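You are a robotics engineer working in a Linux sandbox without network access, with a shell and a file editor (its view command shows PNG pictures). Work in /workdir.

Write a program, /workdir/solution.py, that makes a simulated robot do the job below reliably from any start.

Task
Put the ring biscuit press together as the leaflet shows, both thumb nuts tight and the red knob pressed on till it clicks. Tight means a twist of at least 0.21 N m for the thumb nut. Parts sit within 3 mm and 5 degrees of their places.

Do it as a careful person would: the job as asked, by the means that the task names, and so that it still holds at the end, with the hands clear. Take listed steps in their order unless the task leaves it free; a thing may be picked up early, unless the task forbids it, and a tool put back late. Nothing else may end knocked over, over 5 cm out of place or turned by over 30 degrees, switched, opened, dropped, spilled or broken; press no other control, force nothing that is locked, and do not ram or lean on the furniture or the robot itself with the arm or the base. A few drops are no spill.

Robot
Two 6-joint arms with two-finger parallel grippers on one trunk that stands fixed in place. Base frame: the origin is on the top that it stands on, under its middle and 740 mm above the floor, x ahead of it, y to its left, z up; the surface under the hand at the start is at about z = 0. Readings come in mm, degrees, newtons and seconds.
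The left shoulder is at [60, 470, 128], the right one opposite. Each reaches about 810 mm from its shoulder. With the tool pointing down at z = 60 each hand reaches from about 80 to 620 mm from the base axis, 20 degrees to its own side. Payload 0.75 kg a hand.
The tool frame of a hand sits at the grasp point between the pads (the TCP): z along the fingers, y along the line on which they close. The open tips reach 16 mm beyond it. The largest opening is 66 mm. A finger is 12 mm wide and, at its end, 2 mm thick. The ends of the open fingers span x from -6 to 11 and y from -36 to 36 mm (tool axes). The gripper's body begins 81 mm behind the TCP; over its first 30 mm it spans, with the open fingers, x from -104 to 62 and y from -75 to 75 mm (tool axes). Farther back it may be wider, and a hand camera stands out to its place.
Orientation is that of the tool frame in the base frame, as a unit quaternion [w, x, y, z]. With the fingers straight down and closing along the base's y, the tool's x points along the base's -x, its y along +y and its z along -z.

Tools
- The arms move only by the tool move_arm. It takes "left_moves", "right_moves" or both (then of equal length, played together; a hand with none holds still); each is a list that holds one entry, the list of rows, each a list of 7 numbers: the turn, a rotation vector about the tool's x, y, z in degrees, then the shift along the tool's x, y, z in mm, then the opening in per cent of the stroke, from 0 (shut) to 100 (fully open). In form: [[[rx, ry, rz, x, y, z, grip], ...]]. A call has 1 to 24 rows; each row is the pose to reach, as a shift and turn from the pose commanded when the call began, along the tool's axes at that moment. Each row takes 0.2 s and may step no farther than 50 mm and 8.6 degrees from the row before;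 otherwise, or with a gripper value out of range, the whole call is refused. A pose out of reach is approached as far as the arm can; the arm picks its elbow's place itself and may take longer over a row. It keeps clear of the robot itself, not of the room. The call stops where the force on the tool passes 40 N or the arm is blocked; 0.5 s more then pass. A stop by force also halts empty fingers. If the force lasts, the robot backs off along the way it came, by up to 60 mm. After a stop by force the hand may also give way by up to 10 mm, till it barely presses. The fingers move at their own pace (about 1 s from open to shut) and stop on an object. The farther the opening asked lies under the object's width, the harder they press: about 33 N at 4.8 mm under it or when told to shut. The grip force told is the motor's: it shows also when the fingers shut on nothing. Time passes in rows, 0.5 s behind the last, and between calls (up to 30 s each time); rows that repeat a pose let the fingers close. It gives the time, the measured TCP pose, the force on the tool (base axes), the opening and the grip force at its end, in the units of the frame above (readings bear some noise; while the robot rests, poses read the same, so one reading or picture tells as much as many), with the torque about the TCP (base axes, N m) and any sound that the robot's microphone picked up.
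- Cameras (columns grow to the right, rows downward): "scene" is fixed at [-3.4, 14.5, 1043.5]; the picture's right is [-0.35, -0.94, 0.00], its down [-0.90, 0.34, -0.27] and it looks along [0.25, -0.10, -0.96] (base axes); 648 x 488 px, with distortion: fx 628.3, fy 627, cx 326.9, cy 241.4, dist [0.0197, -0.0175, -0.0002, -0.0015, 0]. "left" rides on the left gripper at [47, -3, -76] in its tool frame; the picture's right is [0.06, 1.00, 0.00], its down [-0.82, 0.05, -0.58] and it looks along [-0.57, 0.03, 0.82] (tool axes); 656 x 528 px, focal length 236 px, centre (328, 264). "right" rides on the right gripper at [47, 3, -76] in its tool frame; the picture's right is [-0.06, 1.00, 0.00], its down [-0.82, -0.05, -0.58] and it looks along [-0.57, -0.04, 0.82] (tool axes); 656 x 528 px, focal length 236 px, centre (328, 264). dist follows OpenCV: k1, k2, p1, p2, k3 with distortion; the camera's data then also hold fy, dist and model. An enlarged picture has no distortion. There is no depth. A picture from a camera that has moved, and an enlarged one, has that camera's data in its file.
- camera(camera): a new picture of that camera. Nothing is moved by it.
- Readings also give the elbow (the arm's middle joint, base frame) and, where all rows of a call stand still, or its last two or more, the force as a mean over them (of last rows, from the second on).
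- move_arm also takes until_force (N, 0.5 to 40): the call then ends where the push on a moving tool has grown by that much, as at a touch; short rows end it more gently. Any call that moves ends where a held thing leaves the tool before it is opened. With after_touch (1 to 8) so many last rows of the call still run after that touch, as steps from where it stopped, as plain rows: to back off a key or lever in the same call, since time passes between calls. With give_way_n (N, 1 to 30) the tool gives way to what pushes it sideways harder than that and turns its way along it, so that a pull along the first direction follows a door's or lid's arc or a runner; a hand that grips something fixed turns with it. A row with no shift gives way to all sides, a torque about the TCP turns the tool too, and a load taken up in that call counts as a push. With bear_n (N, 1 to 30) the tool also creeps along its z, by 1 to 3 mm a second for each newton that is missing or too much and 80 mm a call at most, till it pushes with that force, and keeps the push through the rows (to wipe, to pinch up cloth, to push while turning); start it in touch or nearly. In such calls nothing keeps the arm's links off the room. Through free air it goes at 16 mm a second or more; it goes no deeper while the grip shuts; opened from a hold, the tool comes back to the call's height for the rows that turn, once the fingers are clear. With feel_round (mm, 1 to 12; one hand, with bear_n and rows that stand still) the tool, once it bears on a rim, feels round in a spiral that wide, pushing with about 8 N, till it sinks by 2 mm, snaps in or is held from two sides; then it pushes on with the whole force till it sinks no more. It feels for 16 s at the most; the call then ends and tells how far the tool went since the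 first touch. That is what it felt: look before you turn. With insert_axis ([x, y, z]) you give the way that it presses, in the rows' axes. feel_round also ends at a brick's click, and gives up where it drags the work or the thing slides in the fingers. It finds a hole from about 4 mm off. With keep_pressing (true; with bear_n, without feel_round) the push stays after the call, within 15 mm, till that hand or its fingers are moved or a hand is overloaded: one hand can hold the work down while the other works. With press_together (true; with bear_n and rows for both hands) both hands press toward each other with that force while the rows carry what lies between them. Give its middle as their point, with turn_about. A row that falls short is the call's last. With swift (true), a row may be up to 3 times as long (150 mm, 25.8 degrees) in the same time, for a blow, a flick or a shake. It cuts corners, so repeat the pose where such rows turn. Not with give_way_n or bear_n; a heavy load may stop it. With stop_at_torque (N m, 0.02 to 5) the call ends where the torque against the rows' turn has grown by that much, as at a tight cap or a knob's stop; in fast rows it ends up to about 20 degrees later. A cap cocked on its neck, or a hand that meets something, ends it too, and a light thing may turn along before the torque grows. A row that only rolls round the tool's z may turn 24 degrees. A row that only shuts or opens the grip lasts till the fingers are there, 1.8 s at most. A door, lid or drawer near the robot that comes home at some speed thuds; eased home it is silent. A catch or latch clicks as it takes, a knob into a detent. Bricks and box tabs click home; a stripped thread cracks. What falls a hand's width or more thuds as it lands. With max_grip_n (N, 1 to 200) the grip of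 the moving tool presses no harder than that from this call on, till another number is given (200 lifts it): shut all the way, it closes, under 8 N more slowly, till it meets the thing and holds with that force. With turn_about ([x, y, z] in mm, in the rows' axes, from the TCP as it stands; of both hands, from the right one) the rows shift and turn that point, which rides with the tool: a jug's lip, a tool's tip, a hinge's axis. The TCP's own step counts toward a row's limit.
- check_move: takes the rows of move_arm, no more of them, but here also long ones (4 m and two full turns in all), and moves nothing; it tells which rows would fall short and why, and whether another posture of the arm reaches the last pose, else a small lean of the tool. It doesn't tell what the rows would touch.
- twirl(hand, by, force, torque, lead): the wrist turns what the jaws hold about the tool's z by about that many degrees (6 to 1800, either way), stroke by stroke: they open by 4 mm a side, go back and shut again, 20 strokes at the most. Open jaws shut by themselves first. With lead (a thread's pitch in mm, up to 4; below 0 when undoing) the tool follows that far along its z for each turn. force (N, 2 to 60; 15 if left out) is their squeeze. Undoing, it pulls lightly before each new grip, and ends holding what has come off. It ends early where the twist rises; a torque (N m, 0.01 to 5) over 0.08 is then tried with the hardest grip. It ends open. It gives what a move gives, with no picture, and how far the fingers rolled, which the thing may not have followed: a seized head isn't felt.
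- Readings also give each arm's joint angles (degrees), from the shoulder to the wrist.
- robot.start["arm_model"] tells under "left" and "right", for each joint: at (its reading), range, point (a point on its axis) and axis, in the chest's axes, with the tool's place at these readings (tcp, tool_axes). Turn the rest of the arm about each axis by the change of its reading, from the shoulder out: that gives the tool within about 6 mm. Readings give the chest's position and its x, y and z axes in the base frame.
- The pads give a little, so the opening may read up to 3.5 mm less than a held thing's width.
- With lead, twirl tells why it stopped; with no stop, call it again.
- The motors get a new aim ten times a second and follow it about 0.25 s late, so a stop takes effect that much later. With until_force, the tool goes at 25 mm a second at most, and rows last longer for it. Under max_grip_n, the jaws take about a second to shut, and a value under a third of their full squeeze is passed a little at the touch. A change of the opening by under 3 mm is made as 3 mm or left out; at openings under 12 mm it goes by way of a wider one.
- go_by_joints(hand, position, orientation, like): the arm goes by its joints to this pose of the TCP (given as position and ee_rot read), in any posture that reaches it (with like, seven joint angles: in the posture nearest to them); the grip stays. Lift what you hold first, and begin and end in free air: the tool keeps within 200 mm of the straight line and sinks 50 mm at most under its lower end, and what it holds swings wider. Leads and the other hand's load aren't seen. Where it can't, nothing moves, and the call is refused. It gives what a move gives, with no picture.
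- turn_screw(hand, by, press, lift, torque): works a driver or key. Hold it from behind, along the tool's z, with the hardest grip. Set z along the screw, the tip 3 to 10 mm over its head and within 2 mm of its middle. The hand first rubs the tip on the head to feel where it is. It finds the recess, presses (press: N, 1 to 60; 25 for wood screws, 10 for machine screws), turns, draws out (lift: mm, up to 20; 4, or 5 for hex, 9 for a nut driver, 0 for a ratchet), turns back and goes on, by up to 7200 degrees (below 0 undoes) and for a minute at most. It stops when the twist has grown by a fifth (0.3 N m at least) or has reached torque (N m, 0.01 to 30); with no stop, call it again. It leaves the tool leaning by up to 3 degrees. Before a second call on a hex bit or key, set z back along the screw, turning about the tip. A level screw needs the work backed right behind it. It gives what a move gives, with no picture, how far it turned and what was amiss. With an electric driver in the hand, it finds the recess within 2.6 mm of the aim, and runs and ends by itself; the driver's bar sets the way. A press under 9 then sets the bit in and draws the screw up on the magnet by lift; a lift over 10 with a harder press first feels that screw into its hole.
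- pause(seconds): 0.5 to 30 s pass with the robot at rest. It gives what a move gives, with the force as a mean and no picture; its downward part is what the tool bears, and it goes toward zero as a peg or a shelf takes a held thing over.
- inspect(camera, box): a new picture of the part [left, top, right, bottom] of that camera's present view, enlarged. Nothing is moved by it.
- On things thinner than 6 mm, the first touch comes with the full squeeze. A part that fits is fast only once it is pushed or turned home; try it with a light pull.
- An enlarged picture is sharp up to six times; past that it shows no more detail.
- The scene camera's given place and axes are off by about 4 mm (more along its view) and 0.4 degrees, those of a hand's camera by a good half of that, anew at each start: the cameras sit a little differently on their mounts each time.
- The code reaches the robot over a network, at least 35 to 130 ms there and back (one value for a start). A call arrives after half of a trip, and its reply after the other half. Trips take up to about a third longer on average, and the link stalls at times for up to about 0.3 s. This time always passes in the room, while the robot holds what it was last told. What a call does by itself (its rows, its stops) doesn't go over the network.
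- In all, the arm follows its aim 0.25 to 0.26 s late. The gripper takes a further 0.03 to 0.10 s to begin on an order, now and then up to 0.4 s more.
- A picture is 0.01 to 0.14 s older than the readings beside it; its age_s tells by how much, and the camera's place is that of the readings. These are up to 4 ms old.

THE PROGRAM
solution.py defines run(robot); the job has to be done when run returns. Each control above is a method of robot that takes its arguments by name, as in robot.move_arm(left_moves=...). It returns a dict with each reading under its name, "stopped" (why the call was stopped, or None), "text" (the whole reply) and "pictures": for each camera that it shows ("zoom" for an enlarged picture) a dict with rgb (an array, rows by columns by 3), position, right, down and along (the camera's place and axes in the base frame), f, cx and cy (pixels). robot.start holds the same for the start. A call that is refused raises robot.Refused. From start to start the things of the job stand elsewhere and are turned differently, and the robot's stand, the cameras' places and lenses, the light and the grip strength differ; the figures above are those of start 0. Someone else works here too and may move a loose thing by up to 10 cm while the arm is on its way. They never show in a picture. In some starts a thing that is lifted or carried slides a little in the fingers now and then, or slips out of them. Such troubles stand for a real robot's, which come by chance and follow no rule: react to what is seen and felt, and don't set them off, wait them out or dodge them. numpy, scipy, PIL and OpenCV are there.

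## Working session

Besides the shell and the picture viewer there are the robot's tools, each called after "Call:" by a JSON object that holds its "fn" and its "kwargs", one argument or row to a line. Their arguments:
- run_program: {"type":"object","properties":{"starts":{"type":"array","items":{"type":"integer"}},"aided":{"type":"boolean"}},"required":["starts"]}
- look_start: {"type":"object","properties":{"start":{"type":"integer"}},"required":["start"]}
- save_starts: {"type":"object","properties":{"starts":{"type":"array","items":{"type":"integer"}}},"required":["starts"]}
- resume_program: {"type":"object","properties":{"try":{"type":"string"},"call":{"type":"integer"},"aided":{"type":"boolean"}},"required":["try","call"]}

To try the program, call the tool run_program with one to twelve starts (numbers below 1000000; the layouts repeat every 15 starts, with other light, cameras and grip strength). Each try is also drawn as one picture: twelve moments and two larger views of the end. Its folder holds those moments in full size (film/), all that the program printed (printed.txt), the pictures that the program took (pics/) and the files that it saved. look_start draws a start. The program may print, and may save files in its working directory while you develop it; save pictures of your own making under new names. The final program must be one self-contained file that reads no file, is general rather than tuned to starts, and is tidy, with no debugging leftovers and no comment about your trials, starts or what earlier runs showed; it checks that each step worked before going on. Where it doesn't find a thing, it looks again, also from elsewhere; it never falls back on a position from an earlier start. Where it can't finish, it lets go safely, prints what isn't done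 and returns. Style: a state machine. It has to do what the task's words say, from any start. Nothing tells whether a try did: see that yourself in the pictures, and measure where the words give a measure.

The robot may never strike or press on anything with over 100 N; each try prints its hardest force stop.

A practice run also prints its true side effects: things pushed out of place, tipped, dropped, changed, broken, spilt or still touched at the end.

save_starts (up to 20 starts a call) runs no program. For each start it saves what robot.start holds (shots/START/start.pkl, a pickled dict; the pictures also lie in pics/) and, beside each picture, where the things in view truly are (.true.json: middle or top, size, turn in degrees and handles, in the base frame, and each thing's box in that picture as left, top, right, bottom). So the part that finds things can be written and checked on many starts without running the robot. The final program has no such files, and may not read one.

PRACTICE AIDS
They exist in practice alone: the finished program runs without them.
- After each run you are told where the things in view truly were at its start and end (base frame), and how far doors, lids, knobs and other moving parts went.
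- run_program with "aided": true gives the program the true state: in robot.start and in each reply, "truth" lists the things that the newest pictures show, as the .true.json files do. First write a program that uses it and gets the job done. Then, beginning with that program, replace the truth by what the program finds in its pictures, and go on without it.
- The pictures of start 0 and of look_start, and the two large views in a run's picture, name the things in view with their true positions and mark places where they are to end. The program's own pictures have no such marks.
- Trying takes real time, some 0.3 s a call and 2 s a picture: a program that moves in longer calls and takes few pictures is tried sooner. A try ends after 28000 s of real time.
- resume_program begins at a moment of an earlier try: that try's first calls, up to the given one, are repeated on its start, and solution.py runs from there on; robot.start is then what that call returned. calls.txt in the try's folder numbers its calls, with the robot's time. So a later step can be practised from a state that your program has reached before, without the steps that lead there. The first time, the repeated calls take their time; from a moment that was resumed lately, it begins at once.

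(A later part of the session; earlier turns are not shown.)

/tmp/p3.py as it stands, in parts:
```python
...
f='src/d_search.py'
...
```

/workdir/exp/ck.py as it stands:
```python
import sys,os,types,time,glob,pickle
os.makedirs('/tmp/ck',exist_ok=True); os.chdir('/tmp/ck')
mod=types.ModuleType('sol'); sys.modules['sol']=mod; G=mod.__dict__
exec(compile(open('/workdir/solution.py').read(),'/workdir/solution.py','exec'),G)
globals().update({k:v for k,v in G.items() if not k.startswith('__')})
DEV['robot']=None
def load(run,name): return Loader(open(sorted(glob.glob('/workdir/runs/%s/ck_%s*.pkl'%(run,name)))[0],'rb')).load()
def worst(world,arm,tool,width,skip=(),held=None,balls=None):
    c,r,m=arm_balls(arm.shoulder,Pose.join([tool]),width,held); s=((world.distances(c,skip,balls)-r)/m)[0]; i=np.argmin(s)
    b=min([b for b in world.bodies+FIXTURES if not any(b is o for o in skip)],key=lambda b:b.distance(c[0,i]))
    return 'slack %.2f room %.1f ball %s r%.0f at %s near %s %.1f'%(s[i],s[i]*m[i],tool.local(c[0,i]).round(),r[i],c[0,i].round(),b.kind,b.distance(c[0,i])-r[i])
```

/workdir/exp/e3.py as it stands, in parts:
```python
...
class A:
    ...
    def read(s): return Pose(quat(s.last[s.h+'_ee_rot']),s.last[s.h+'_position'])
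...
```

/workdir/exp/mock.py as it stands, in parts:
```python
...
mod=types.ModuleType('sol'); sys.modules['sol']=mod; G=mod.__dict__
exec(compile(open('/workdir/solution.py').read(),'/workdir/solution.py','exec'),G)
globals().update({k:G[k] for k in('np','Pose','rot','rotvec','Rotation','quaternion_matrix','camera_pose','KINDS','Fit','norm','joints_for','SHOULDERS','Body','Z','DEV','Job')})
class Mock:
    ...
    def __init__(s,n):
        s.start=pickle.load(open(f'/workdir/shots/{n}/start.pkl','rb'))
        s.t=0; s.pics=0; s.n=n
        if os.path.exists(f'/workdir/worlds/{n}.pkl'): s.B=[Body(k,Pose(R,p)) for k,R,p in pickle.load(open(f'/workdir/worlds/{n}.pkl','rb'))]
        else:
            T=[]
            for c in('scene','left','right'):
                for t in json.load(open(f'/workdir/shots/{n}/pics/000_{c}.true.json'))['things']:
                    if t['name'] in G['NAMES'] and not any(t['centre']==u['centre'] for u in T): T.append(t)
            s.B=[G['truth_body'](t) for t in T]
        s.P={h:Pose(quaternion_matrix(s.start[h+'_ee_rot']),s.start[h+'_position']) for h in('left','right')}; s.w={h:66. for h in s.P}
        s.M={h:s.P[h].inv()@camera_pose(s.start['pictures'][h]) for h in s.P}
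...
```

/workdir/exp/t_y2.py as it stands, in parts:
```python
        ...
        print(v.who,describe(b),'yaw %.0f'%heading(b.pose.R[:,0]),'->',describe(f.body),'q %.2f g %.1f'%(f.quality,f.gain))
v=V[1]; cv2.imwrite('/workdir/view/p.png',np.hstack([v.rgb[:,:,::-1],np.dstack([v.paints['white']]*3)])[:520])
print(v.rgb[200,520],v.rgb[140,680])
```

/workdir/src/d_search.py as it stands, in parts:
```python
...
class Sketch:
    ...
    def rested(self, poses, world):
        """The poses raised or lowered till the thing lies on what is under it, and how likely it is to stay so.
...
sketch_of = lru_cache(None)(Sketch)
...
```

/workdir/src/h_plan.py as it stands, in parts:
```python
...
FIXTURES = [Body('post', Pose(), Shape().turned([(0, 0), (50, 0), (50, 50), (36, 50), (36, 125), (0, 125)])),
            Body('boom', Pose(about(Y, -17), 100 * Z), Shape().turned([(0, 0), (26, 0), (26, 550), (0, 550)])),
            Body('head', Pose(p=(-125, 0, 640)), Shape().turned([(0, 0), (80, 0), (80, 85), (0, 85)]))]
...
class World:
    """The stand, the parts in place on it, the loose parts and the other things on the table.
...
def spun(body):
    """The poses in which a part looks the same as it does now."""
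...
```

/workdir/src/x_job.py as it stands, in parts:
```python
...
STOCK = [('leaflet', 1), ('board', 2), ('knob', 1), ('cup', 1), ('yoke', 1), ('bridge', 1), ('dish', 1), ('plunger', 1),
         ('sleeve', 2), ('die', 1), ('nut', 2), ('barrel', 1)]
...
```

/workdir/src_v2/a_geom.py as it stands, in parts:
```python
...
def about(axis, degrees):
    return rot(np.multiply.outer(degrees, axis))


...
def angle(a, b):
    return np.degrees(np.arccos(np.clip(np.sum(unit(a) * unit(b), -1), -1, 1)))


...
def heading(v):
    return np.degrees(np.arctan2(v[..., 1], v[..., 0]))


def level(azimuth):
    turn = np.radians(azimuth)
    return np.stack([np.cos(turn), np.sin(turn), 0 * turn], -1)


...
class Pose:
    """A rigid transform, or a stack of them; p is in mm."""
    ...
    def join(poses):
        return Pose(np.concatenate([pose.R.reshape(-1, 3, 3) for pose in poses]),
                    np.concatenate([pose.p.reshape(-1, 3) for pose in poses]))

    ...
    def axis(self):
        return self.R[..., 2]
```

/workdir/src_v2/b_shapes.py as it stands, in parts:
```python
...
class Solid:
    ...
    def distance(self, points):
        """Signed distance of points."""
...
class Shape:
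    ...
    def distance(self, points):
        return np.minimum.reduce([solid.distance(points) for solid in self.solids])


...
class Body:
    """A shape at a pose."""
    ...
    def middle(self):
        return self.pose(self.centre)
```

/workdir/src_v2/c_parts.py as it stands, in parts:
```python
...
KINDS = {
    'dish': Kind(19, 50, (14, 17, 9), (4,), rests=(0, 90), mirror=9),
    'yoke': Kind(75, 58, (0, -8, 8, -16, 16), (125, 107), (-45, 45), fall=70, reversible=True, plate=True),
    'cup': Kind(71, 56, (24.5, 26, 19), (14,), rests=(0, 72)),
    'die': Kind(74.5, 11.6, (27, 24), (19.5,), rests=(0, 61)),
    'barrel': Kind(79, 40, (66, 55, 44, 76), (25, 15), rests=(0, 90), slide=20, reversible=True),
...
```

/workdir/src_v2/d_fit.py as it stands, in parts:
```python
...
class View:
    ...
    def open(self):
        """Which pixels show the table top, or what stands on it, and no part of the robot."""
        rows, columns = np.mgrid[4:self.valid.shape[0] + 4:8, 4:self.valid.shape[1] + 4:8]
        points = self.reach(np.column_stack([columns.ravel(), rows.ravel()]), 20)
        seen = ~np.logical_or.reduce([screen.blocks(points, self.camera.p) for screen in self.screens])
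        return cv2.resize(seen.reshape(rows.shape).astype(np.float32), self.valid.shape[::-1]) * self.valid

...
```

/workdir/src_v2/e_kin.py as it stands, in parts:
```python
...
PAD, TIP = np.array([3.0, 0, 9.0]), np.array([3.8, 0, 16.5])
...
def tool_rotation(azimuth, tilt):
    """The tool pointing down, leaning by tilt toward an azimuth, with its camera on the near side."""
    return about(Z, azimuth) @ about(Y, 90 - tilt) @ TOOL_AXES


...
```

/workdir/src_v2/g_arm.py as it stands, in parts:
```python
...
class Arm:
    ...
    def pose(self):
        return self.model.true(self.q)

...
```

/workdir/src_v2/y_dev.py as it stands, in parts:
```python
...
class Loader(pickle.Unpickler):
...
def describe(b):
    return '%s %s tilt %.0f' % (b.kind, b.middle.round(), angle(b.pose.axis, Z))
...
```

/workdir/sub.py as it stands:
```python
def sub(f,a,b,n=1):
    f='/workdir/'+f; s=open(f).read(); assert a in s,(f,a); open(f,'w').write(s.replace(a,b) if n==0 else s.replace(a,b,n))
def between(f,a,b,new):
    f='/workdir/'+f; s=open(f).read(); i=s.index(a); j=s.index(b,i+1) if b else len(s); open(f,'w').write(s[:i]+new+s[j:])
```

```bash
cd /workdir; export OMP_NUM_THREADS=1 OPENBLAS_NUM_THREADS=1; cat > exp/t_dist.py <<'E'
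exec(open('/workdir/exp/ck.py').read())
W=[[Body(k,Pose(R,p)) for k,R,p in pickle.load(open(f'/workdir/worlds/{n}.pkl','rb'))] for n in range(15)]
for k,_ in [('stand',1)]+STOCK:
    print(k)
    for i in range(max(sum(b.kind==k for b in w) for w in W)):
        print('   ',' '.join('(%d,%d,%d|%d)'%(*b.middle,heading(b.pose.R[:,0]) if k in('stand','yoke','bridge','board','leaflet') else angle(b.pose.axis,Z)) for w in W for b in sorted([b for b in w if b.kind==k],key=lambda b:b.middle[1])[i:i+1]))
E
python exp/t_dist.py; time python exp/mock.py 3; cat exp/trace.py
```

```text
stand
    (353,-16,100|-3) (257,-44,99|-89) (310,-1,100|-42) (312,37,99|177) (257,-30,100|-90) (307,62,99|-89) (307,70,100|-90) (313,26,99|-89) (394,24,100|-85) (395,12,100|-109) (317,51,99|-91) (261,42,100|-85) (266,14,99|-89) (358,72,100|161) (307,20,100|-90)
leaflet
    (577,-30,132|0) (527,20,132|0) (532,29,132|0) (528,6,132|0) (581,89,132|1) (576,48,132|1) (581,15,132|0) (628,59,132|0) (631,22,132|1) (579,84,132|1) (527,20,132|0) (527,20,132|0) (578,70,132|0) (577,20,132|0)
board
    (295,-288,3|-88) (247,-276,3|-87) (257,-230,3|-90) (257,-230,3|-90) (249,-287,3|-93) (307,-180,3|-90) (307,-180,3|-90) (307,-230,3|-90) (357,-230,3|-90) (352,-233,3|-88) (301,-181,3|-91) (257,-230,3|-90) (255,-229,3|-90) (307,-180,3|-90) (307,-230,3|-90)
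    (290,191,3|-89) (257,220,3|-90) (257,270,3|-90) (240,266,3|-97) (257,251,3|-88) (303,328,3|-101) (307,320,3|-90) (310,275,3|-91) (354,278,3|-91) (357,270,3|-90) (280,336,3|-93) (257,270,3|-90) (257,270,3|-90) (303,320,3|-91) (292,258,3|-95)
knob
    (391,-370,24|0) (270,-358,24|0) (432,-234,16|175) (391,-172,19|67) (370,-373,19|18) (457,-177,21|98) (337,-180,24|0) (325,-193,24|0) (436,-218,24|0) (363,-312,24|0) (429,-63,16|0) (267,-321,24|0) (266,-306,24|0) (411,-284,24|0) (456,-230,21|98)
cup
    (236,-301,20|0) (187,-290,20|0) (197,-240,20|0) (197,-240,20|0) (188,-294,20|0) (247,-190,20|0) (247,-190,20|0) (247,-240,20|0) (297,-240,20|0) (293,-245,20|0) (241,-189,20|0) (197,-240,20|0) (196,-240,20|0) (247,-190,20|0) (247,-240,20|0)
yoke
    (213,261,13|-80) (135,232,11|-76) (180,209,13|92) (136,306,13|28) (152,243,13|-55) (285,370,13|52) (199,231,12|164) (207,344,13|-59) (242,372,12|144) (252,346,13|44) (213,355,13|-93) (159,249,13|-124) (136,285,12|111) (239,416,13|-81) (224,318,13|93)
bridge
    (300,206,14|-89) (249,224,14|-88) (267,285,14|-90) (252,279,14|-97) (266,266,14|-88) (247,238,14|172) (267,444,13|69) (305,283,14|-92) (237,264,13|8) (367,285,14|-90) (290,350,14|-93) (269,386,13|-91) (267,285,14|-90) (322,308,14|-87) (303,272,14|-95)
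dish
    (232,-221,17|0) (161,-202,17|0) (64,-160,9|0) (197,-160,17|0) (193,-214,17|0) (153,-106,9|0) (247,-110,17|0) (247,-160,17|0) (297,-160,17|0) (290,-166,17|0) (243,-109,17|0) (197,-160,17|0) (195,-160,17|0) (153,-101,9|0) (247,-160,17|0)
plunger
    (371,-97,23|83) (420,-185,49|57) (293,-246,72|0) (307,-174,72|0) (350,-282,72|0) (310,-203,72|0) (410,-193,72|0) (272,-338,72|0) (560,-286,12|96) (362,-171,72|0) (507,-201,12|96) (315,-136,72|0) (363,-270,72|0) (408,-180,72|0) (408,-326,72|0)
sleeve
    (365,207,51|0) (332,235,51|0) (332,285,51|0) (317,271,51|0) (331,269,51|0) (379,329,51|0) (382,335,51|0) (386,288,51|0) (429,292,51|0) (432,285,51|0) (355,346,51|0) (332,285,51|0) (332,285,51|0) (378,334,51|0) (368,267,51|0)
    (364,267,51|0) (332,295,51|0) (332,345,51|0) (324,331,51|0) (328,329,51|0) (391,387,51|0) (382,395,51|0) (387,348,51|0) (430,352,51|0) (432,345,51|0) (359,406,51|0) (332,345,51|0) (332,345,51|0) (379,394,51|0) (372,327,51|0)
die
    (239,-371,23|0) (191,-360,23|0) (197,-310,23|0) (197,-310,23|0) (184,-363,23|0) (247,-260,23|0) (233,-316,15|0) (112,-151,15|0) (297,-310,23|0) (296,-315,23|0) (238,-298,21|18) (185,-351,20|18) (196,-310,23|0) (240,-315,15|0) (244,-367,15|0)
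nut
    (395,108,16|0) (373,96,8|0) (275,167,16|0) (386,201,8|0) (305,133,11|40) (353,227,16|0) (375,230,16|0) (301,173,16|0) (249,184,16|0) (342,162,16|0) (398,226,14|91) (376,191,11|41) (225,174,16|0) (233,223,16|0) (430,152,8|0)
    (431,219,8|0) (381,197,8|0) (362,170,16|0) (361,265,9|7) (375,244,12|47) (375,278,16|0) (245,335,16|0) (221,177,16|0) (474,197,11|36) (475,223,12|43) (271,238,16|0) (377,361,9|7) (374,178,12|50) (407,280,16|0) (378,206,16|0)
barrel
    (403,-260,52|0) (345,-284,52|0) (353,-146,52|0) (420,-242,20|89) (279,-470,21|88) (324,-109,52|0) (398,-101,52|0) (408,-226,52|0) (404,-147,52|0) (509,-221,20|88) (323,-131,52|0) (354,-197,52|0) (298,-125,52|0) (465,-71,42|52) (361,-123,52|0)
A nut is tight: the twist was read as 0.30 N m.
A nut is tight: the twist was read as 0.30 N m.
The press is put together.
start 3 sim 605 pics 105 calls 393 cpu 54 done 12
CHECKPOINTS = ('choose', 'carry', 'reach_nut', 'press_knob', 'tighten', 'recover', 'survey', 'align')
for _n in 'rise survey audit back_out search choose tick_off reach inspect_part grasp lift check_hold carry set_aside put_down align insert verify reach_nut spin tighten check_nut press_knob recover finish'.split(): traced(_n)
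def run(robot):
    DEV['robot'] = robot
    try:
        if 'RESUME' in globals():
            job = Loader(open(RESUME, 'rb')).load(); DEV['calls'] = int(os.path.basename(RESUME).split('_')[1])
            job.rise = getattr(job, globals().get('RESUME_AT') or os.path.basename(RESUME)[:-4].split('_', 2)[2])
        else: job = Job(robot)
        job.run()
    except Exception:
        log(traceback.format_exc()); print(traceback.format_exc()[-600:])
    log('END cpu %.0f' % time.process_time())
real	0m54.655s
user	0m54.243s
sys	0m0.521s
```

```bash
cd /workdir; export OMP_NUM_THREADS=1 OPENBLAS_NUM_THREADS=1; cat > exp/mkrandom.py <<'E'
# random layouts like the 15 known ones -> worlds/1000+.pkl
exec(open('/workdir/exp/ck.py').read())
def make(seed):
    r=np.random.default_rng(seed); g=np.array([r.choice([-50,0,50]),r.choice([-50,0,50],p=[.15,.5,.35]),0.])
    w=World(); j=lambda s:np.append(r.normal(size=2)*s,0)
    yaw=r.choice([-90+r.normal()*5,r.uniform(-180,180)],p=[.6,.4])
    w.stand=Body('stand',Pose(about(Z,yaw),g+(307,20,0)+j(15)))
    w.others=[Body('leaflet',Pose(p=g*(1,1,0)+(577,20,0)))]
    frames={}
    for y in(-230,270):
        P=Pose(about(Z,r.normal()*3),g+(307,y,0)+j(7)); frames[y]=P; w.others.append(Body('board',P))
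    base={'sleeve':[(270,(75,15)),(270,(75,75))],'cup':[(-230,(-60,-10))],'dish':[(-230,(-60,70))],'die':[(-230,(-60,-80))],'bridge':[(270,(10,15))],'yoke':[(270,(-60,15))],
          'barrel':[(-230,(60,60))],'plunger':[(-230,(60,0))],'knob':[(-230,(60,-60))],'nut':[(270,(0,-80)),(270,(60,-80))]}
    scatter=dict(sleeve=0,cup=.1,dish=.25,die=.3,bridge=.3,yoke=1,barrel=1,plunger=1,knob=1,nut=1)
    tilts=dict(barrel=([0,90],[.72,.28]),plunger=([0,96],[.72,.28]),knob=([0,98,175],[.7,.2,.1]),die=([0,61],[.9,.1]),nut=([0,90,180],[.85,.1,.05]))
    for k,places in base.items():
        for y,xy in places:
            loose=r.random()<scatter[k]
            for t in range(400):
                p=frames[y](np.array([*xy,0.])); R=frames[y].R@about(Z,90)
                if loose or t>0:
                    p=p+level(r.uniform(0,360))*r.uniform(0,1)**.5*(130 if k in('barrel','plunger') else 110)
                    tl=r.choice(tilts[k][0],p=tilts[k][1]) if k in tilts else 0
                    R=about(Z,r.uniform(0,360))@about(Y,tl)
                b=Body(k,Pose()); P,odds=sketch_of(k).rested(Pose.join([Pose(R,p-R@b.centre*(1,1,0))]),w); b.pose=P[0]
                pts=np.vstack([b.pose(sketch_of(k).rims),b.pose(sketch_of(k).inner)])
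                if odds[0]>0.8 and all(o.distance(pts).min()>4 and b.distance(o.pose(sketch_of(o.kind).rims)).min()>4 for o in w.bodies if o.kind!='board') and all(f.distance(pts).min()>3 for f in FIXTURES): break
            else: return None
            w.loose.append(b)
    return w
n=1000
for seed in range(400):
    w=make(seed)
    if w: pickle.dump([(b.kind,b.pose.R,b.pose.p) for b in w.bodies],open(f'/workdir/worlds/{n}.pkl','wb')); n+=1
    if n>=1200: break
print(n,seed)
E
time python exp/mkrandom.py
sed -i "s#s.start=pickle.load(open(f'/workdir/shots/{n}/start.pkl','rb'))#s.start=pickle.load(open(f'/workdir/shots/{n%15}/start.pkl','rb'))#" exp/mock.py
python - <<'E'
exec(open('/workdir/exp/ck.py').read())
ims=[]
for n in range(1000,1012):
    im=np.full((800,1300,3),255,np.uint8)
    for k,R,p in pickle.load(open(f'/workdir/worlds/{n}.pkl','rb')):
        b=Body(k,Pose(R,p)); pts=b.pose(sketch_of(k).rims)
        h=cv2.convexHull(np.int32(np.column_stack([650-pts[:,1],750-pts[:,0]]))); cv2.polylines(im,[h],True,(0,0,200) if k in KINDS else (90,90,90),3)
        if k in KINDS: cv2.putText(im,k[:4],(int(650-b.middle[1]-20),int(750-b.middle[0])),0,0.9,(0,0,0),2)
    for s in(470,-470): cv2.circle(im,(650-s,690),112,(0,150,0),3)
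    ims.append(cv2.resize(im,(520,320),interpolation=cv2.INTER_AREA))
cv2.imwrite('/workdir/view/p.png',np.vstack([np.hstack(ims[i:i+3]) for i in range(0,12,3)]))
E
```

```text
1200 199
real	0m29.284s
user	0m29.042s
sys	0m0.193s
```

View /workdir/view/p.png

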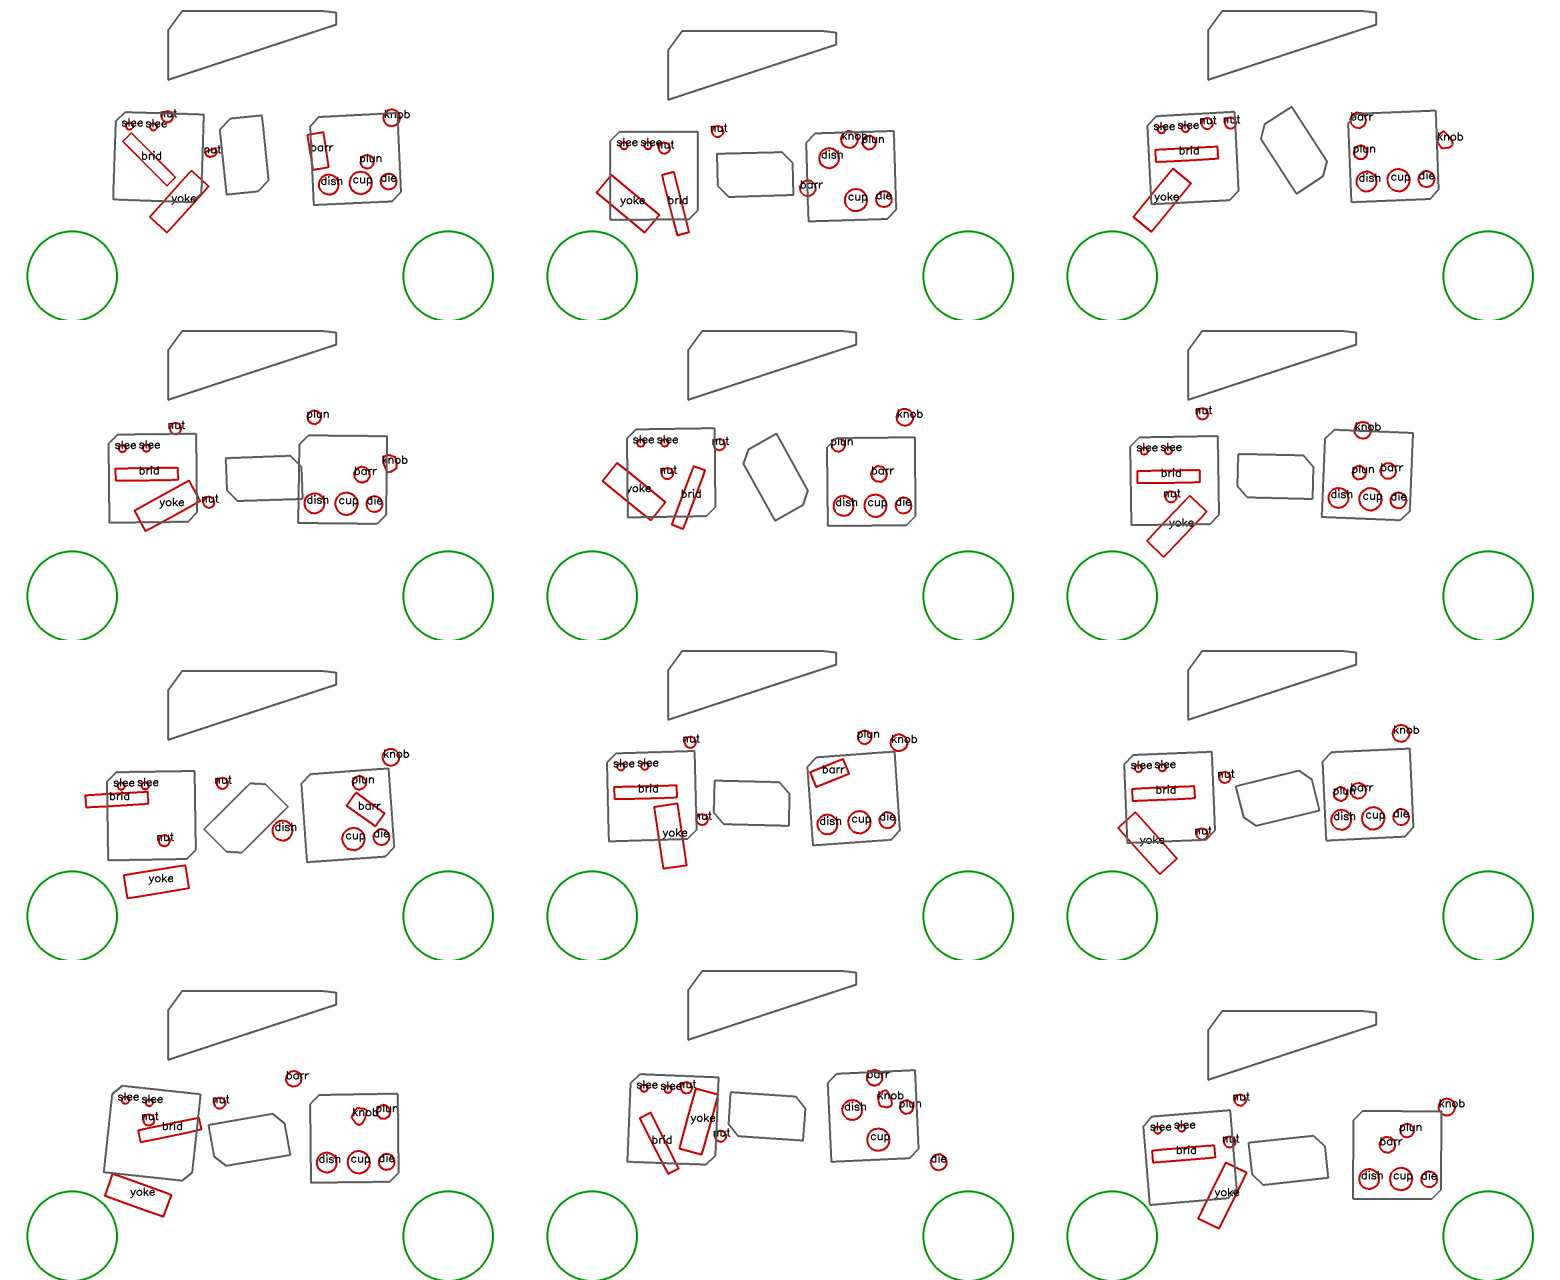

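```bash
cd /workdir; export OMP_NUM_THREADS=1 OPENBLAS_NUM_THREADS=1
python - <<'E'
from sub import *
sub('exp/mkrandom.py',"                    tl=r.choice(tilts[k][0],p=tilts[k][1]) if k in tilts else 0\n","                    if t%150<2: tl=r.choice(tilts[k][0],p=tilts[k][1]) if k in tilts else 0\n")
E
python exp/mkrandom.py
cp solution.py /tmp/sol_mock.py
sed -i "s#exec(compile(open('/workdir/solution.py').read(),'/workdir/solution.py','exec'),G)#SRC=os.environ.get('MOCKS','/workdir/solution.py'); exec(compile(open(SRC).read(),SRC,'exec'),G)#" exp/mock.py
(MOCKS=/tmp/sol_mock.py MOCKD=a nohup python exp/mock.py $(seq 1000 1029) > /tmp/mock_a.txt 2>&1 &) ; (MOCKS=/tmp/sol_mock.py MOCKD=b nohup python exp/mock.py $(seq 1030 1059) > /tmp/mock_b.txt 2>&1 &); sleep 540; grep -v "A nut is\|put together" /tmp/mock_a.txt /tmp/mock_b.txt
```

```text
1200 199
/tmp/mock_a.txt:Trouble at the nut: no way to take it
/tmp/mock_a.txt:start 1000 sim 594 pics 114 calls 396 cpu 260 done 12
/tmp/mock_b.txt:start 1030 sim 595 pics 105 calls 387 cpu 61 done 12
/tmp/mock_b.txt:start 1031 sim 610 pics 112 calls 404 cpu 134 done 12
/tmp/mock_b.txt:start 1032 sim 604 pics 108 calls 393 cpu 59 done 12
/tmp/mock_b.txt:start 1033 sim 592 pics 105 calls 391 cpu 54 done 12
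/tmp/mock_b.txt:start 1034 sim 592 pics 108 calls 383 cpu 56 done 12
/tmp/mock_b.txt:start 1035 sim 597 pics 108 calls 383 cpu 65 done 12
/tmp/mock_b.txt:start 1036 sim 589 pics 108 calls 392 cpu 65 done 12
```

```bash
cd /workdir; sleep 420; grep -v "A nut is\|put together" /tmp/mock_a.txt /tmp/mock_b.txt; grep -n "TROUBLE\|START\|ASIDE" /tmp/mocka/log.txt | cut -c1-200 | head -40
```

```text
/tmp/mock_a.txt:Trouble at the nut: no way to take it
/tmp/mock_a.txt:start 1000 sim 594 pics 114 calls 396 cpu 260 done 12
/tmp/mock_b.txt:start 1030 sim 595 pics 105 calls 387 cpu 61 done 12
/tmp/mock_b.txt:start 1031 sim 610 pics 112 calls 404 cpu 134 done 12
/tmp/mock_b.txt:start 1032 sim 604 pics 108 calls 393 cpu 59 done 12
/tmp/mock_b.txt:start 1033 sim 592 pics 105 calls 391 cpu 54 done 12
/tmp/mock_b.txt:start 1034 sim 592 pics 108 calls 383 cpu 56 done 12
/tmp/mock_b.txt:start 1035 sim 597 pics 108 calls 383 cpu 65 done 12
/tmp/mock_b.txt:start 1036 sim 589 pics 108 calls 392 cpu 65 done 12
/tmp/mock_b.txt:start 1037 sim 578 pics 103 calls 373 cpu 48 done 12
/tmp/mock_b.txt:start 1038 sim 601 pics 105 calls 378 cpu 46 done 12
/tmp/mock_b.txt:start 1039 sim 599 pics 105 calls 395 cpu 45 done 12
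/tmp/mock_b.txt:start 1040 sim 601 pics 112 calls 393 cpu 77 done 12
/tmp/mock_b.txt:start 1041 sim 578 pics 108 calls 390 cpu 38 done 12
/tmp/mock_b.txt:start 1042 sim 595 pics 108 calls 383 cpu 57 done 12
/tmp/mock_b.txt:start 1043 sim 629 pics 108 calls 397 cpu 56 done 12
/tmp/mock_b.txt:start 1044 sim 587 pics 105 calls 389 cpu 50 done 12
1:[0 0s 0] START 1000
387:[317 456s 257] TROUBLE choose no way to take it
472:[0 594s 266] START 1001
635:[142 194s 372]   plan knob [ 421. -315.   16.] tilt 0 right ASIDE tilt 0 cost 0.0 pad [-0.  0. 21.] lean 30 pick q [25. 37. 78. -3. 94. -5.] put q [ 22.  45.  65.  -4. 100.  -8.] at [ 465. -325.  
654:[157 212s 447]   plan knob [ 465. -325.   16.] tilt 0 right ASIDE tilt 0 cost 0.0 pad [-0.  0. 21.] lean 30 pick q [13. 41. 71. 15. 94. 28.] put q [ 22.  45.  65.  -4. 100.  -8.] at [ 465. -325.  
673:[172 229s 520]   plan knob [ 465. -325.   16.] tilt 0 right ASIDE tilt 0 cost 0.1 pad [-0.  0. 21.] lean 30 pick q [ 31.  35.  83. -24.  82. -46.] put q [ 22.  45.  65.  -4. 100.  -8.] at [ 465. -
692:[187 248s 579]   plan knob [ 465. -325.   16.] tilt 0 right ASIDE tilt 0 cost 0.1 pad [-0.  0. 21.] lean 30 pick q [ 8. 35. 83. 24. 82. 46.] put q [ 22.  45.  65.  -4. 100.  -8.] at [ 465. -325.  
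711:[202 268s 638]   plan knob [ 465. -325.   16.] tilt 0 right ASIDE tilt 0 cost 0.1 pad [-0.  0. 21.] lean 30 pick q [ 34.  27.  98. -33.  65. -63.] put q [ 22.  45.  65.  -4. 100.  -8.] at [ 465. -
730:[217 289s 694]   plan knob [ 465. -325.   16.] tilt 0 right ASIDE tilt 0 cost 0.1 pad [-0.  0. 21.] lean 30 pick q [ 6. 27. 98. 33. 66. 63.] put q [ 22.  45.  65.  -4. 100.  -8.] at [ 465. -325.  
749:[232 311s 748]   plan knob [ 465. -325.   16.] tilt 0 right ASIDE tilt 0 cost 0.1 pad [-0.  0. 21.] lean 23 pick q [ 16.  13. 116.  17.  31. -36.] put q [ 24.  13. 116. -18.  31.  37.] at [ 465. -
768:[247 330s 813]   plan knob [ 465. -325.   16.] tilt 0 right ASIDE tilt 0 cost 0.1 pad [-0.  0. 21.] lean 23 pick q [ 23.  13. 116. -16.  30.  34.] put q [ 24.  13. 116. -18.  31.  37.] at [ 465. -
787:[262 344s 880]   plan knob [ 465. -325.   16.] tilt 0 right ASIDE tilt 0 cost 0.2 pad [ 0.  0. 21.] lean 15 pick q [18. 33. 82.  3. 80. 12.] put q [19. 33. 81.  1. 80.  4.] at [ 465. -325.    0.]
806:[277 360s 954]   plan knob [ 465. -325.   16.] tilt 0 right ASIDE tilt 0 cost 0.2 pad [ 0.  0. 21.] lean 15 pick q [ 25.  31.  86. -10.  75. -36.] put q [19. 33. 81.  1. 80.  4.] at [ 465. -325.  
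```

```bash
cd /workdir; export OMP_NUM_THREADS=1 OPENBLAS_NUM_THREADS=1; sed -n 625,640p /tmp/mocka/log.txt | cut -c1-600; grep -n "world:" /tmp/mocka/log.txt | cut -c1-900; sed -n 375,400p /tmp/mocka/log.txt | cut -c1-260; ls /tmp/mocka | head -50
```

```text
[136 188s 300]    move r 1 to [313.69  61.94 166.  ] err [ 0.01 -0.    0.  ] [-0. -0. -0.] F [0 0 0] w 40.0
[137 190s 300]    move r 6 to [313.69  61.94 153.  ] err [ 0.01 -0.   -0.02] [-0. -0.  0.] F [0 0 0] w 40.0
[137 190s 300]   gate 15 offset [0. 0. 0.] height 8.0 True
[138 191s 300]    move r 2 to [313.69  61.94 143.  ] err [ 0.01 -0.   -0.03] [-0.  0.  0.] F [0 0 0] w 40.0
[140 194s 300]    move r 6 to [308.52  40.04 181.93] err [ 0.02 -0.02 -0.01] [-0. -0. -0.] F [0 0 0] w 48.0
[140 194s 300] STATE verify ('barrel', 0)
[142 194s 300]   placed [ 0.  0. 79.] tilt 0.0
[142 194s 300] STATE choose ('barrel', 0)
[142 194s 300] STATE tick_off ('barrel', 0)
[142 194s 300] STATE choose ('barrel', 0)
[142 194s 372]   plan knob [ 421. -315.   16.] tilt 0 right ASIDE tilt 0 cost 0.0 pad [-0.  0. 21.] lean 30 pick q [25. 37. 78. -3. 94. -5.] put q [ 22.  45.  65.  -4. 100.  -8.] at [ 465. -325.    0.]
[142 194s 372] STATE reach ('plunger', 0)
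[143 199s 372]    move r 20 to [ 443.08 -302.85   64.3 ] err [ 0.01 -0.01 -0.01] [-0.  0. -0.] F [0 0 0] w 58.0
[143 199s 372] STATE inspect_part ('plunger', 0)
[145 199s 373] STATE grasp ('plunger', 0)
[146 200s 373]    move r 3 to [ 432.26 -309.1    42.65] err [0.   0.01 0.01] [ 0. -0.  0.] F [0 0 0] w 58.0
8:[18 13s 1]   world: stand [362.  40. 100.] tilt 0; sleeve [433. 266.  50.] tilt 0; sleeve [435. 326.  50.] tilt 0; cup [ 293. -252.   20.] tilt 0; dish [ 289. -172.   17.] tilt 0; die [ 296. -322.   23.] tilt 0; bridge [351. 277.  14.] tilt 0; yoke [246. 202.  13.] tilt 0; barrel [ 372. -145.   27.] tilt 90; plunger [ 346. -268.   72.] tilt 0; knob [ 455. -329.   24.] tilt 0; nut [367. 121.  14.] tilt 90; nut [458. 232.  16.] tilt 0; leaflet [627.  20. 132.] tilt 0; board [ 352. -239.    4.] tilt 0; board [357. 254.   4.] tilt 0
479:[21 13s 268]   world: stand [314.  62. 100.] tilt 0; sleeve [386. 330.  50.] tilt 0; sleeve [386. 390.  50.] tilt 0; cup [ 250. -190.   20.] tilt 0; dish [ 355. -123.   17.] tilt 0; die [ 252. -260.   23.] tilt 0; bridge [241. 261.  14.] tilt 0; yoke [241. 380.  13.] tilt 0; barrel [279. -70.  52.] tilt 0; plunger [ 378. -284.   11.] tilt 96; knob [ 421. -315.   16.] tilt 0; nut [349. 266.  16.] tilt 0; nut [275. 185.   8.] tilt 0; leaflet [577.  70. 132.] tilt 0; board [ 310. -178.    4.] tilt 0; board [311. 315.   4.] tilt 0
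[308 447s 46] STATE spin ('nut', -1)
[310 451s 46]   turned 2076.0 twist -0.00 []
[310 451s 46] STATE spin ('nut', -1)
[310 451s 46]   turned 2076.0 twist -0.00 []
[310 451s 46] STATE tighten ('nut', -1)
[312 453s 46]    move l 3 to [424.09  45.99 194.5 ] err [0. 0. 0.] [ 0. -0. -0.] F [0 0 0] w 27.0
[313 454s 46]    move l 3 to [424.09  45.99 194.5 ] err [0. 0. 0.] [-0. -0. -0.] F [0 0 0] w 27.0
[315 456s 46]    move l 3 to [414.34  50.02 226.35] err [-0.01 -0.01  0.01] [ 0. -0. -0.] F [0 0 0] w 38.0
[315 456s 46]   turned 2076.0 twist 0.30 [0.3 0.3]
[315 456s 46] STATE check_nut ('nut', -1)
[317 456s 46] STATE tick_off ('nut', -1)
[317 456s 46] STATE choose ('nut', -1)
[317 456s 257] TROUBLE choose no way to take it
[317 456s 257] STATE recover ('nut', 1)
[317 456s 257] STATE survey ('nut', 1)
[318 460s 257]    move r 14 to [ 290.04 -419.74  290.52] err [-0.01 -0.01 -0.  ] [-0.  0. -0.] F [0 0 0] w 66.0
[319 464s 258]    move l 17 to [290.04 419.74 290.52] err [-0.    0.   -0.01] [-0.  0.  0.] F [0 0 0] w 38.0
[333 464s 258] STATE audit ('nut', 1)
[335 464s 258] STATE search ('nut', 1)
[335 464s 258] STATE choose ('nut', 1)
[335 464s 258] STATE reach_nut ('nut', 1)
[337 471s 259]    move l 28 to [300.76  33.13 228.5 ] err [-0.   -0.01 -0.01] [ 0. -0.  0.] F [0 0 0] w 38.0
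[338 475s 260]    move r 13 to [ 381.9  -100.65  290.4 ] err [-0.    0.02  0.  ] [ 0. -0.  0.] F [0 0 0] w 66.0
[340 476s 260]    move l 3 to [300.76  33.13 201.5 ] err [0.   0.   0.01] [-0. -0. -0.] F [0 0 0] w 38.0
[340 476s 260]   turning left lean 0 first -300.0 arc 240.0
[340 476s 260] STATE spin ('nut', 1)
ck_018_choose.pkl
ck_021_choose.pkl
ck_040_choose.pkl
ck_041_choose.pkl
ck_070_choose.pkl
ck_074_choose.pkl
ck_094_choose.pkl
ck_097_choose.pkl
ck_114_choose.pkl
ck_119_choose.pkl
ck_137_choose.pkl
ck_142_choose.pkl
ck_157_choose.pkl
ck_161_choose.pkl
ck_172_choose.pkl
ck_187_choose.pkl
ck_190_choose.pkl
ck_202_choose.pkl
ck_217_choose.pkl
ck_220_choose.pkl
ck_232_choose.pkl
ck_247_choose.pkl
ck_262_choose.pkl
ck_268_choose.pkl
ck_277_choose.pkl
ck_292_choose.pkl
ck_307_choose.pkl
ck_317_choose.pkl
ck_335_choose.pkl
ck_365_choose.pkl
ck_388_choose.pkl
ck_394_choose.pkl
ctl.pkl
log.txt
model.pkl
moves.txt
```

```bash
cd /workdir; export OMP_NUM_THREADS=1 OPENBLAS_NUM_THREADS=1; cat src/g_arm.py; grep -n "PAD\b.*=\|def finger_balls" -A12 src/e_kin.py | head -60
```

```text
# ---------------------------------------------------------------- driving an arm

class Trouble(Exception):
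    """A step did not go as planned."""


def quaternion_matrix(q):
    return Rotation.from_quat([q[1], q[2], q[3], q[0]]).as_matrix()


def camera_pose(picture):
    u, _, v = np.linalg.svd(np.array([picture['right'], picture['down'], picture['along']]).T)
    return Pose(u @ v, picture['position'])


class Arm:
    """One arm, moved by where the hand truly is. Each joint rests off its command by a sag and, against the way
    that it came, by its friction; both are learnt from the readings and added to the commands."""
    PLAY = np.array([0.12, 0.72, 0.5, 0.15, 0.3, 0.1])

    def __init__(self, rig, side, start):
        self.rig, self.side, self.shoulder = rig, side, SHOULDERS[side]
        self.model = ArmModel(self.shoulder)
        self.note(start)
        self.sent, self.opening, self.held = self.read, OPEN, None
        self.mount = self.told_mount = self.read.inv() @ camera_pose(start['pictures'][side])
        self.pictures = 1
        self.lag = np.stack([np.zeros(6), self.PLAY], 1)
        self.lag_doubt = np.array([np.diag([0.4 ** 2, (0.3 * play) ** 2]) for play in self.PLAY])

    def note(self, reply):
        side, self.reply = self.side, reply
        self.read = Pose(quaternion_matrix(reply[side + '_ee_rot']), reply[side + '_position'])
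        self.q, self.width = joints_for(self.shoulder, self.read), reply[side + '_grip_width']
        self.force, self.torque = np.array(reply[side + '_force']), np.array(reply[side + '_ft_torque'])

    def note_camera(self, camera):
        """The arm creeps at rest, so its newest reading is the place of its camera."""
        self.pictures += 1
        self.told_mount = self.told_mount.toward(self.read.inv() @ camera, 1 / self.pictures)
        self.q = joints_for(self.shoulder, camera @ self.told_mount.inv())

    @property
    def pose(self):
        return self.model.true(self.q)

    @property
    def load(self):
        return self.held.moved(self.pose)

    @property
    def holding(self):
        return self.held is not None and self.spans(self.held.kind)

    def spans(self, kind):
        """Whether the fingers are as far apart as a part is wide."""
        return -4.5 < self.width - KINDS[kind].width < 2.5

    def send(self, commands, opening=None, **options):
        """Play commanded poses; tells why they stopped, if they did."""
        self.opening = self.opening if opening is None else opening
        before = Pose.join([self.sent, commands])[:-1]
        shifts, turns = before.gap(commands)
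        counts = np.maximum(shifts / 49, turns / 8.4) // (3 if options.get('swift') else 1) + 1
        commands = Pose.join([before[i].toward(commands[i], np.arange(1, count + 1) / count)
                              for i, count in enumerate(counts)])
        for first in range(0, len(commands), 24):
            part = commands[first:first + 24]
            steps, grips = self.sent.inv() @ part, np.full(len(part), min(self.opening / OPEN, 1) * 100)
            rows = np.column_stack([rotvec(steps.R), steps.p, grips]).tolist()
            reply = self.rig.call('move_arm', **{self.side + '_moves': [rows]}, **options)
            self.sent = part[-1]
            if reply['stopped']:
                self.sent = self.read
                return reply['stopped']
            if 'out of reach' in reply['text']:
                return self.give_up_aim()
        return None

    def give_up_aim(self):
        """Make the pose that the arm has got to the commanded one."""
        side, reply, self.sent = self.side, self.reply, self.read
        with suppress(Trouble):
            self.rig.call('go_by_joints', hand=side, position=reply[side + '_position'],
                          orientation=reply[side + '_ee_rot'], like=reply[side + '_joint angles'])
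        return 'it fell short of its aim'

    def commands(self, q):
        """The commands that take the joints through the readings q, and the ways that they go at the end."""
        padded = np.vstack([self.q, self.q, q, q[-1]])
        ways = np.clip((padded[3:] - padded[:-3]) / 0.1, -1, 1)
        return chain(self.shoulder, q + self.lag[:, 0] + self.lag[:, 1] * ways)[0], ways[-1]

    def follow(self, rows, free=True, hold=1, opening=None, **options):
        """Go through true poses, one to a row. Only a move in free air teaches the joints' lag."""
        q, before = self.model.joints(rows), self.q
        commands, ways = self.commands(q)
        stopped = self.send(Pose.join([commands] + [commands[-1]] * hold), opening, **options)
        if free and not stopped:
            if norm(self.pose.p - rows.p[-1]) > 30:
                return self.give_up_aim()
            self.learn_lag(ways, norm(self.q - before))
        return stopped

    def learn_lag(self, ways, travel):
        behind = joints_for(self.shoulder, self.sent) - self.q
        self.lag_doubt[:, 0, 0] += 0.1 ** 2 + min(0.01 * travel, 0.3) ** 2
        for j in np.flatnonzero(np.abs(ways) > 0.9):
            slope = np.array([1, ways[j]])
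            gain = self.lag_doubt[j] @ slope / (slope @ self.lag_doubt[j] @ slope + 0.1 ** 2)
            self.lag[j] += gain * np.clip(behind[j] - slope @ self.lag[j], -1, 1)
            self.lag_doubt[j] -= np.outer(gain, slope @ self.lag_doubt[j])

    def travel(self, path, pace=32.0, **options):
        """Follow a finely stepped path at up to pace mm to the row, easing in and out."""
        shifts, turns = path[:-1].gap(path[1:])
        joints = np.abs(np.diff(joints_for(self.shoulder, path), axis=0)).max(1)
        effort = np.cumsum([0, *np.maximum.reduce([shifts / pace, turns / 6, joints / 8])])
        count = int(effort[-1]) + 1
        speeds = np.ones(count) if count < 4 else np.array([0.5, *np.ones(count - 1), 0.6, 0.25])
        places = np.interp(np.cumsum(speeds) / speeds.sum() * effort[-1], effort, np.arange(len(path)))
        rows = [path[i].toward(path[i + 1], place - i) for place in places for i in [min(int(place), len(path) - 2)]]
        return self.follow(Pose.join(rows), **options)

    def drive(self, path):
        """Travel through free air, where nothing is to stop the arm or to leave its hand."""
        stopped = self.travel(path)
        if stopped or (self.held and not self.holding):
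            raise Trouble('the %s arm: %s' % (self.side, stopped or 'what it held is gone'))

    def line(self, pose, pace=12.0, **options):
        return self.travel(straight(self.pose, pose), pace, **options)

    def settle(self, pose, within=1.0, tries=3):
        for _ in range(tries):
            if norm(self.pose(PAD) - pose(PAD)) < within:
                break
            self.line(pose)

    def grip(self, opening, **options):
        """Open or shut the fingers with the joints at ease."""
        return self.send(self.commands(self.q[None])[0], opening, **options)


def straight(start, end):
    shift, turn = start.gap(end)
    return start.toward(end, np.linspace(0, 1, int(max(shift / 8, turn / 2)) + 2))


9:PAD, TIP = np.array([3.0, 0, 9.0]), np.array([3.8, 0, 16.5])
10-FINGER = np.array([(16.5, -1.1, 8.7, 0, 2.4), (-33, -21.1, 18.1, 6.1, 26.4), (-58, -29, 28, 9, 28)])
11-
12-
13-def tool_rotation(azimuth, tilt):
14-    """The tool pointing down, leaning by tilt toward an azimuth, with its camera on the near side."""
15-    return about(Z, azimuth) @ about(Y, 90 - tilt) @ TOOL_AXES
16-
17-
18-def chain(shoulder, q):
19-    """Tool pose, and a point on and the direction of each joint's axis."""
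20-    q = np.asarray(q).T
21-    waist = about(Z, q[0])
--
57:def finger_balls(width):
58-    """Balls (x, y, z, radius) that fill the fingers in the tool frame."""
59-    balls = []
60-    for z in (15, 11, 6, 0, -8, -18, -30, -44):
61-        x0, x1, y0, y1 = (np.interp(z, FINGER[::-1, 0], column) for column in FINGER[::-1, 1:].T)
62-        radius = (y1 - y0) / 2
63-        balls += [(x, side * (width / 2 + y0 + radius), z, radius) for side in (1, -1)
64-                  for x in np.linspace(x0 + 0.7 * radius, x1 - 0.7 * radius, 4)]
65-    return np.array(balls)
66-
67-
68-@lru_cache(None)
69-def palm_balls(width):
```

```bash
cd /workdir; export OMP_NUM_THREADS=1 OPENBLAS_NUM_THREADS=1; cat > /tmp/t.py <<'E'
exec(open('/workdir/exp/ck.py').read())
j=Loader(open('/tmp/mocka/ck_157_choose.pkl','rb')).load(); w=j.world
p=[b for b in w.loose if b.kind=='plunger'][0]; print(describe(p),p.pose.p,p.pose.axis,[describe(b) for b in w.loose])
arm=j.rig.arms[1]
for h in (85,100,75,60,45,30):
  for short in(0,3,6):
    hold=Pose(tool_rotation(0,90),Z*h-tool_rotation(0,90)@(PAD+Z*short)); picks=spun(p)@hold; i=np.argmin(picks.axis[:,2])
    print(h,short,p.pose(Z*h).round(1),worst(w,arm,picks[i],26,[p]))
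E
python /tmp/t.py; grep -v "A nut is\|put together" /tmp/mock_a.txt /tmp/mock_b.txt | tail -12
```

```text
plunger [ 378. -284.   11.] tilt 96 [ 334.52 -330.38   18.  ] [ 0.69  0.72 -0.1 ] ['sleeve [386. 330.  50.] tilt 0', 'sleeve [386. 390.  50.] tilt 0', 'bridge [241. 261.  14.] tilt 0', 'plunger [ 378. -284.   11.] tilt 96', 'nut [349. 266.  16.] tilt 0', 'nut [275. 185.   8.] tilt 0', 'knob [ 465. -325.   16.] tilt 0']
85 0 [ 392.9 -269.2    9.1] slack -5.14 room -5.1 ball [ 8. 15. 15.] r1 at [ 378. -263.    4.] near board -5.1
85 3 [ 392.9 -269.2    9.1] slack -3.27 room -3.3 ball [-1. 15. 15.] r1 at [ 385. -257.    6.] near board -3.3
85 6 [ 392.9 -269.2    9.1] slack -0.29 room -0.3 ball [-1. 15. 15.] r1 at [ 385. -256.    9.] near board -0.3
100 0 [ 403.2 -258.5    7.6] slack -4.68 room -4.7 ball [-2. 16. 11.] r2 at [ 395. -244.    5.] near board -4.7
100 3 [ 403.2 -258.5    7.6] slack -4.84 room -4.8 ball [-1. 15. 15.] r1 at [ 395. -246.    4.] near board -4.8
100 6 [ 403.2 -258.5    7.6] slack -1.85 room -1.9 ball [-1. 15. 15.] r1 at [ 395. -246.    7.] near board -1.9
75 0 [ 386.  -276.4   10.2] slack -5.21 room -5.2 ball [-1. 15. 15.] r1 at [ 378. -264.    4.] near board -5.2
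75 3 [ 386.  -276.4   10.2] slack -2.22 room -2.2 ball [-1. 15. 15.] r1 at [ 378. -264.    7.] near board -2.2
75 6 [ 386.  -276.4   10.2] slack 0.76 room 0.8 ball [-1. 15. 15.] r1 at [ 378. -264.   10.] near board 0.8
60 0 [ 375.7 -287.2   11.7] slack -3.64 room -3.6 ball [-1. 15. 15.] r1 at [ 367. -275.    5.] near board -3.6
60 3 [ 375.7 -287.2   11.7] slack -0.66 room -0.7 ball [-1. 15. 15.] r1 at [ 367. -275.    8.] near board -0.7
60 6 [ 375.7 -287.2   11.7] slack 2.33 room 2.3 ball [-1. 15. 15.] r1 at [ 368. -274.   11.] near board 2.3
45 0 [ 365.4 -298.    13.3] slack -1.87 room -1.9 ball [-1. 15. 15.] r1 at [ 357. -286.    7.] near board -1.9
45 3 [ 365.4 -298.    13.3] slack 0.91 room 0.9 ball [-1. 15. 15.] r1 at [ 357. -285.   10.] near board 0.9
45 6 [ 365.4 -298.    13.3] slack 3.90 room 3.9 ball [-1. 15. 15.] r1 at [ 357. -285.   13.] near board 3.9
30 0 [ 355.1 -308.8   14.9] slack 6.02 room 8.1 ball [-3. 17.  6.] r3 at [ 347. -292.   17.] near board 8.1
30 3 [ 355.1 -308.8   14.9] slack 6.96 room 83.5 ball [ 294.   86. -198.] r42 at [ 108. -443.  254.] near foot 124.1
30 6 [ 355.1 -308.8   14.9] slack 6.93 room 83.2 ball [ 295.   87. -195.] r42 at [ 107. -443.  254.] near foot 124.4
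/tmp/mock_b.txt:start 1035 sim 597 pics 108 calls 383 cpu 65 done 12
/tmp/mock_b.txt:start 1036 sim 589 pics 108 calls 392 cpu 65 done 12
/tmp/mock_b.txt:start 1037 sim 578 pics 103 calls 373 cpu 48 done 12
/tmp/mock_b.txt:start 1038 sim 601 pics 105 calls 378 cpu 46 done 12
/tmp/mock_b.txt:start 1039 sim 599 pics 105 calls 395 cpu 45 done 12
/tmp/mock_b.txt:start 1040 sim 601 pics 112 calls 393 cpu 77 done 12
/tmp/mock_b.txt:start 1041 sim 578 pics 108 calls 390 cpu 38 done 12
/tmp/mock_b.txt:start 1042 sim 595 pics 108 calls 383 cpu 57 done 12
/tmp/mock_b.txt:start 1043 sim 629 pics 108 calls 397 cpu 56 done 12
/tmp/mock_b.txt:start 1044 sim 587 pics 105 calls 389 cpu 50 done 12
/tmp/mock_b.txt:start 1045 sim 634 pics 109 calls 412 cpu 81 done 12
/tmp/mock_b.txt:start 1046 sim 614 pics 108 calls 395 cpu 57 done 12
```

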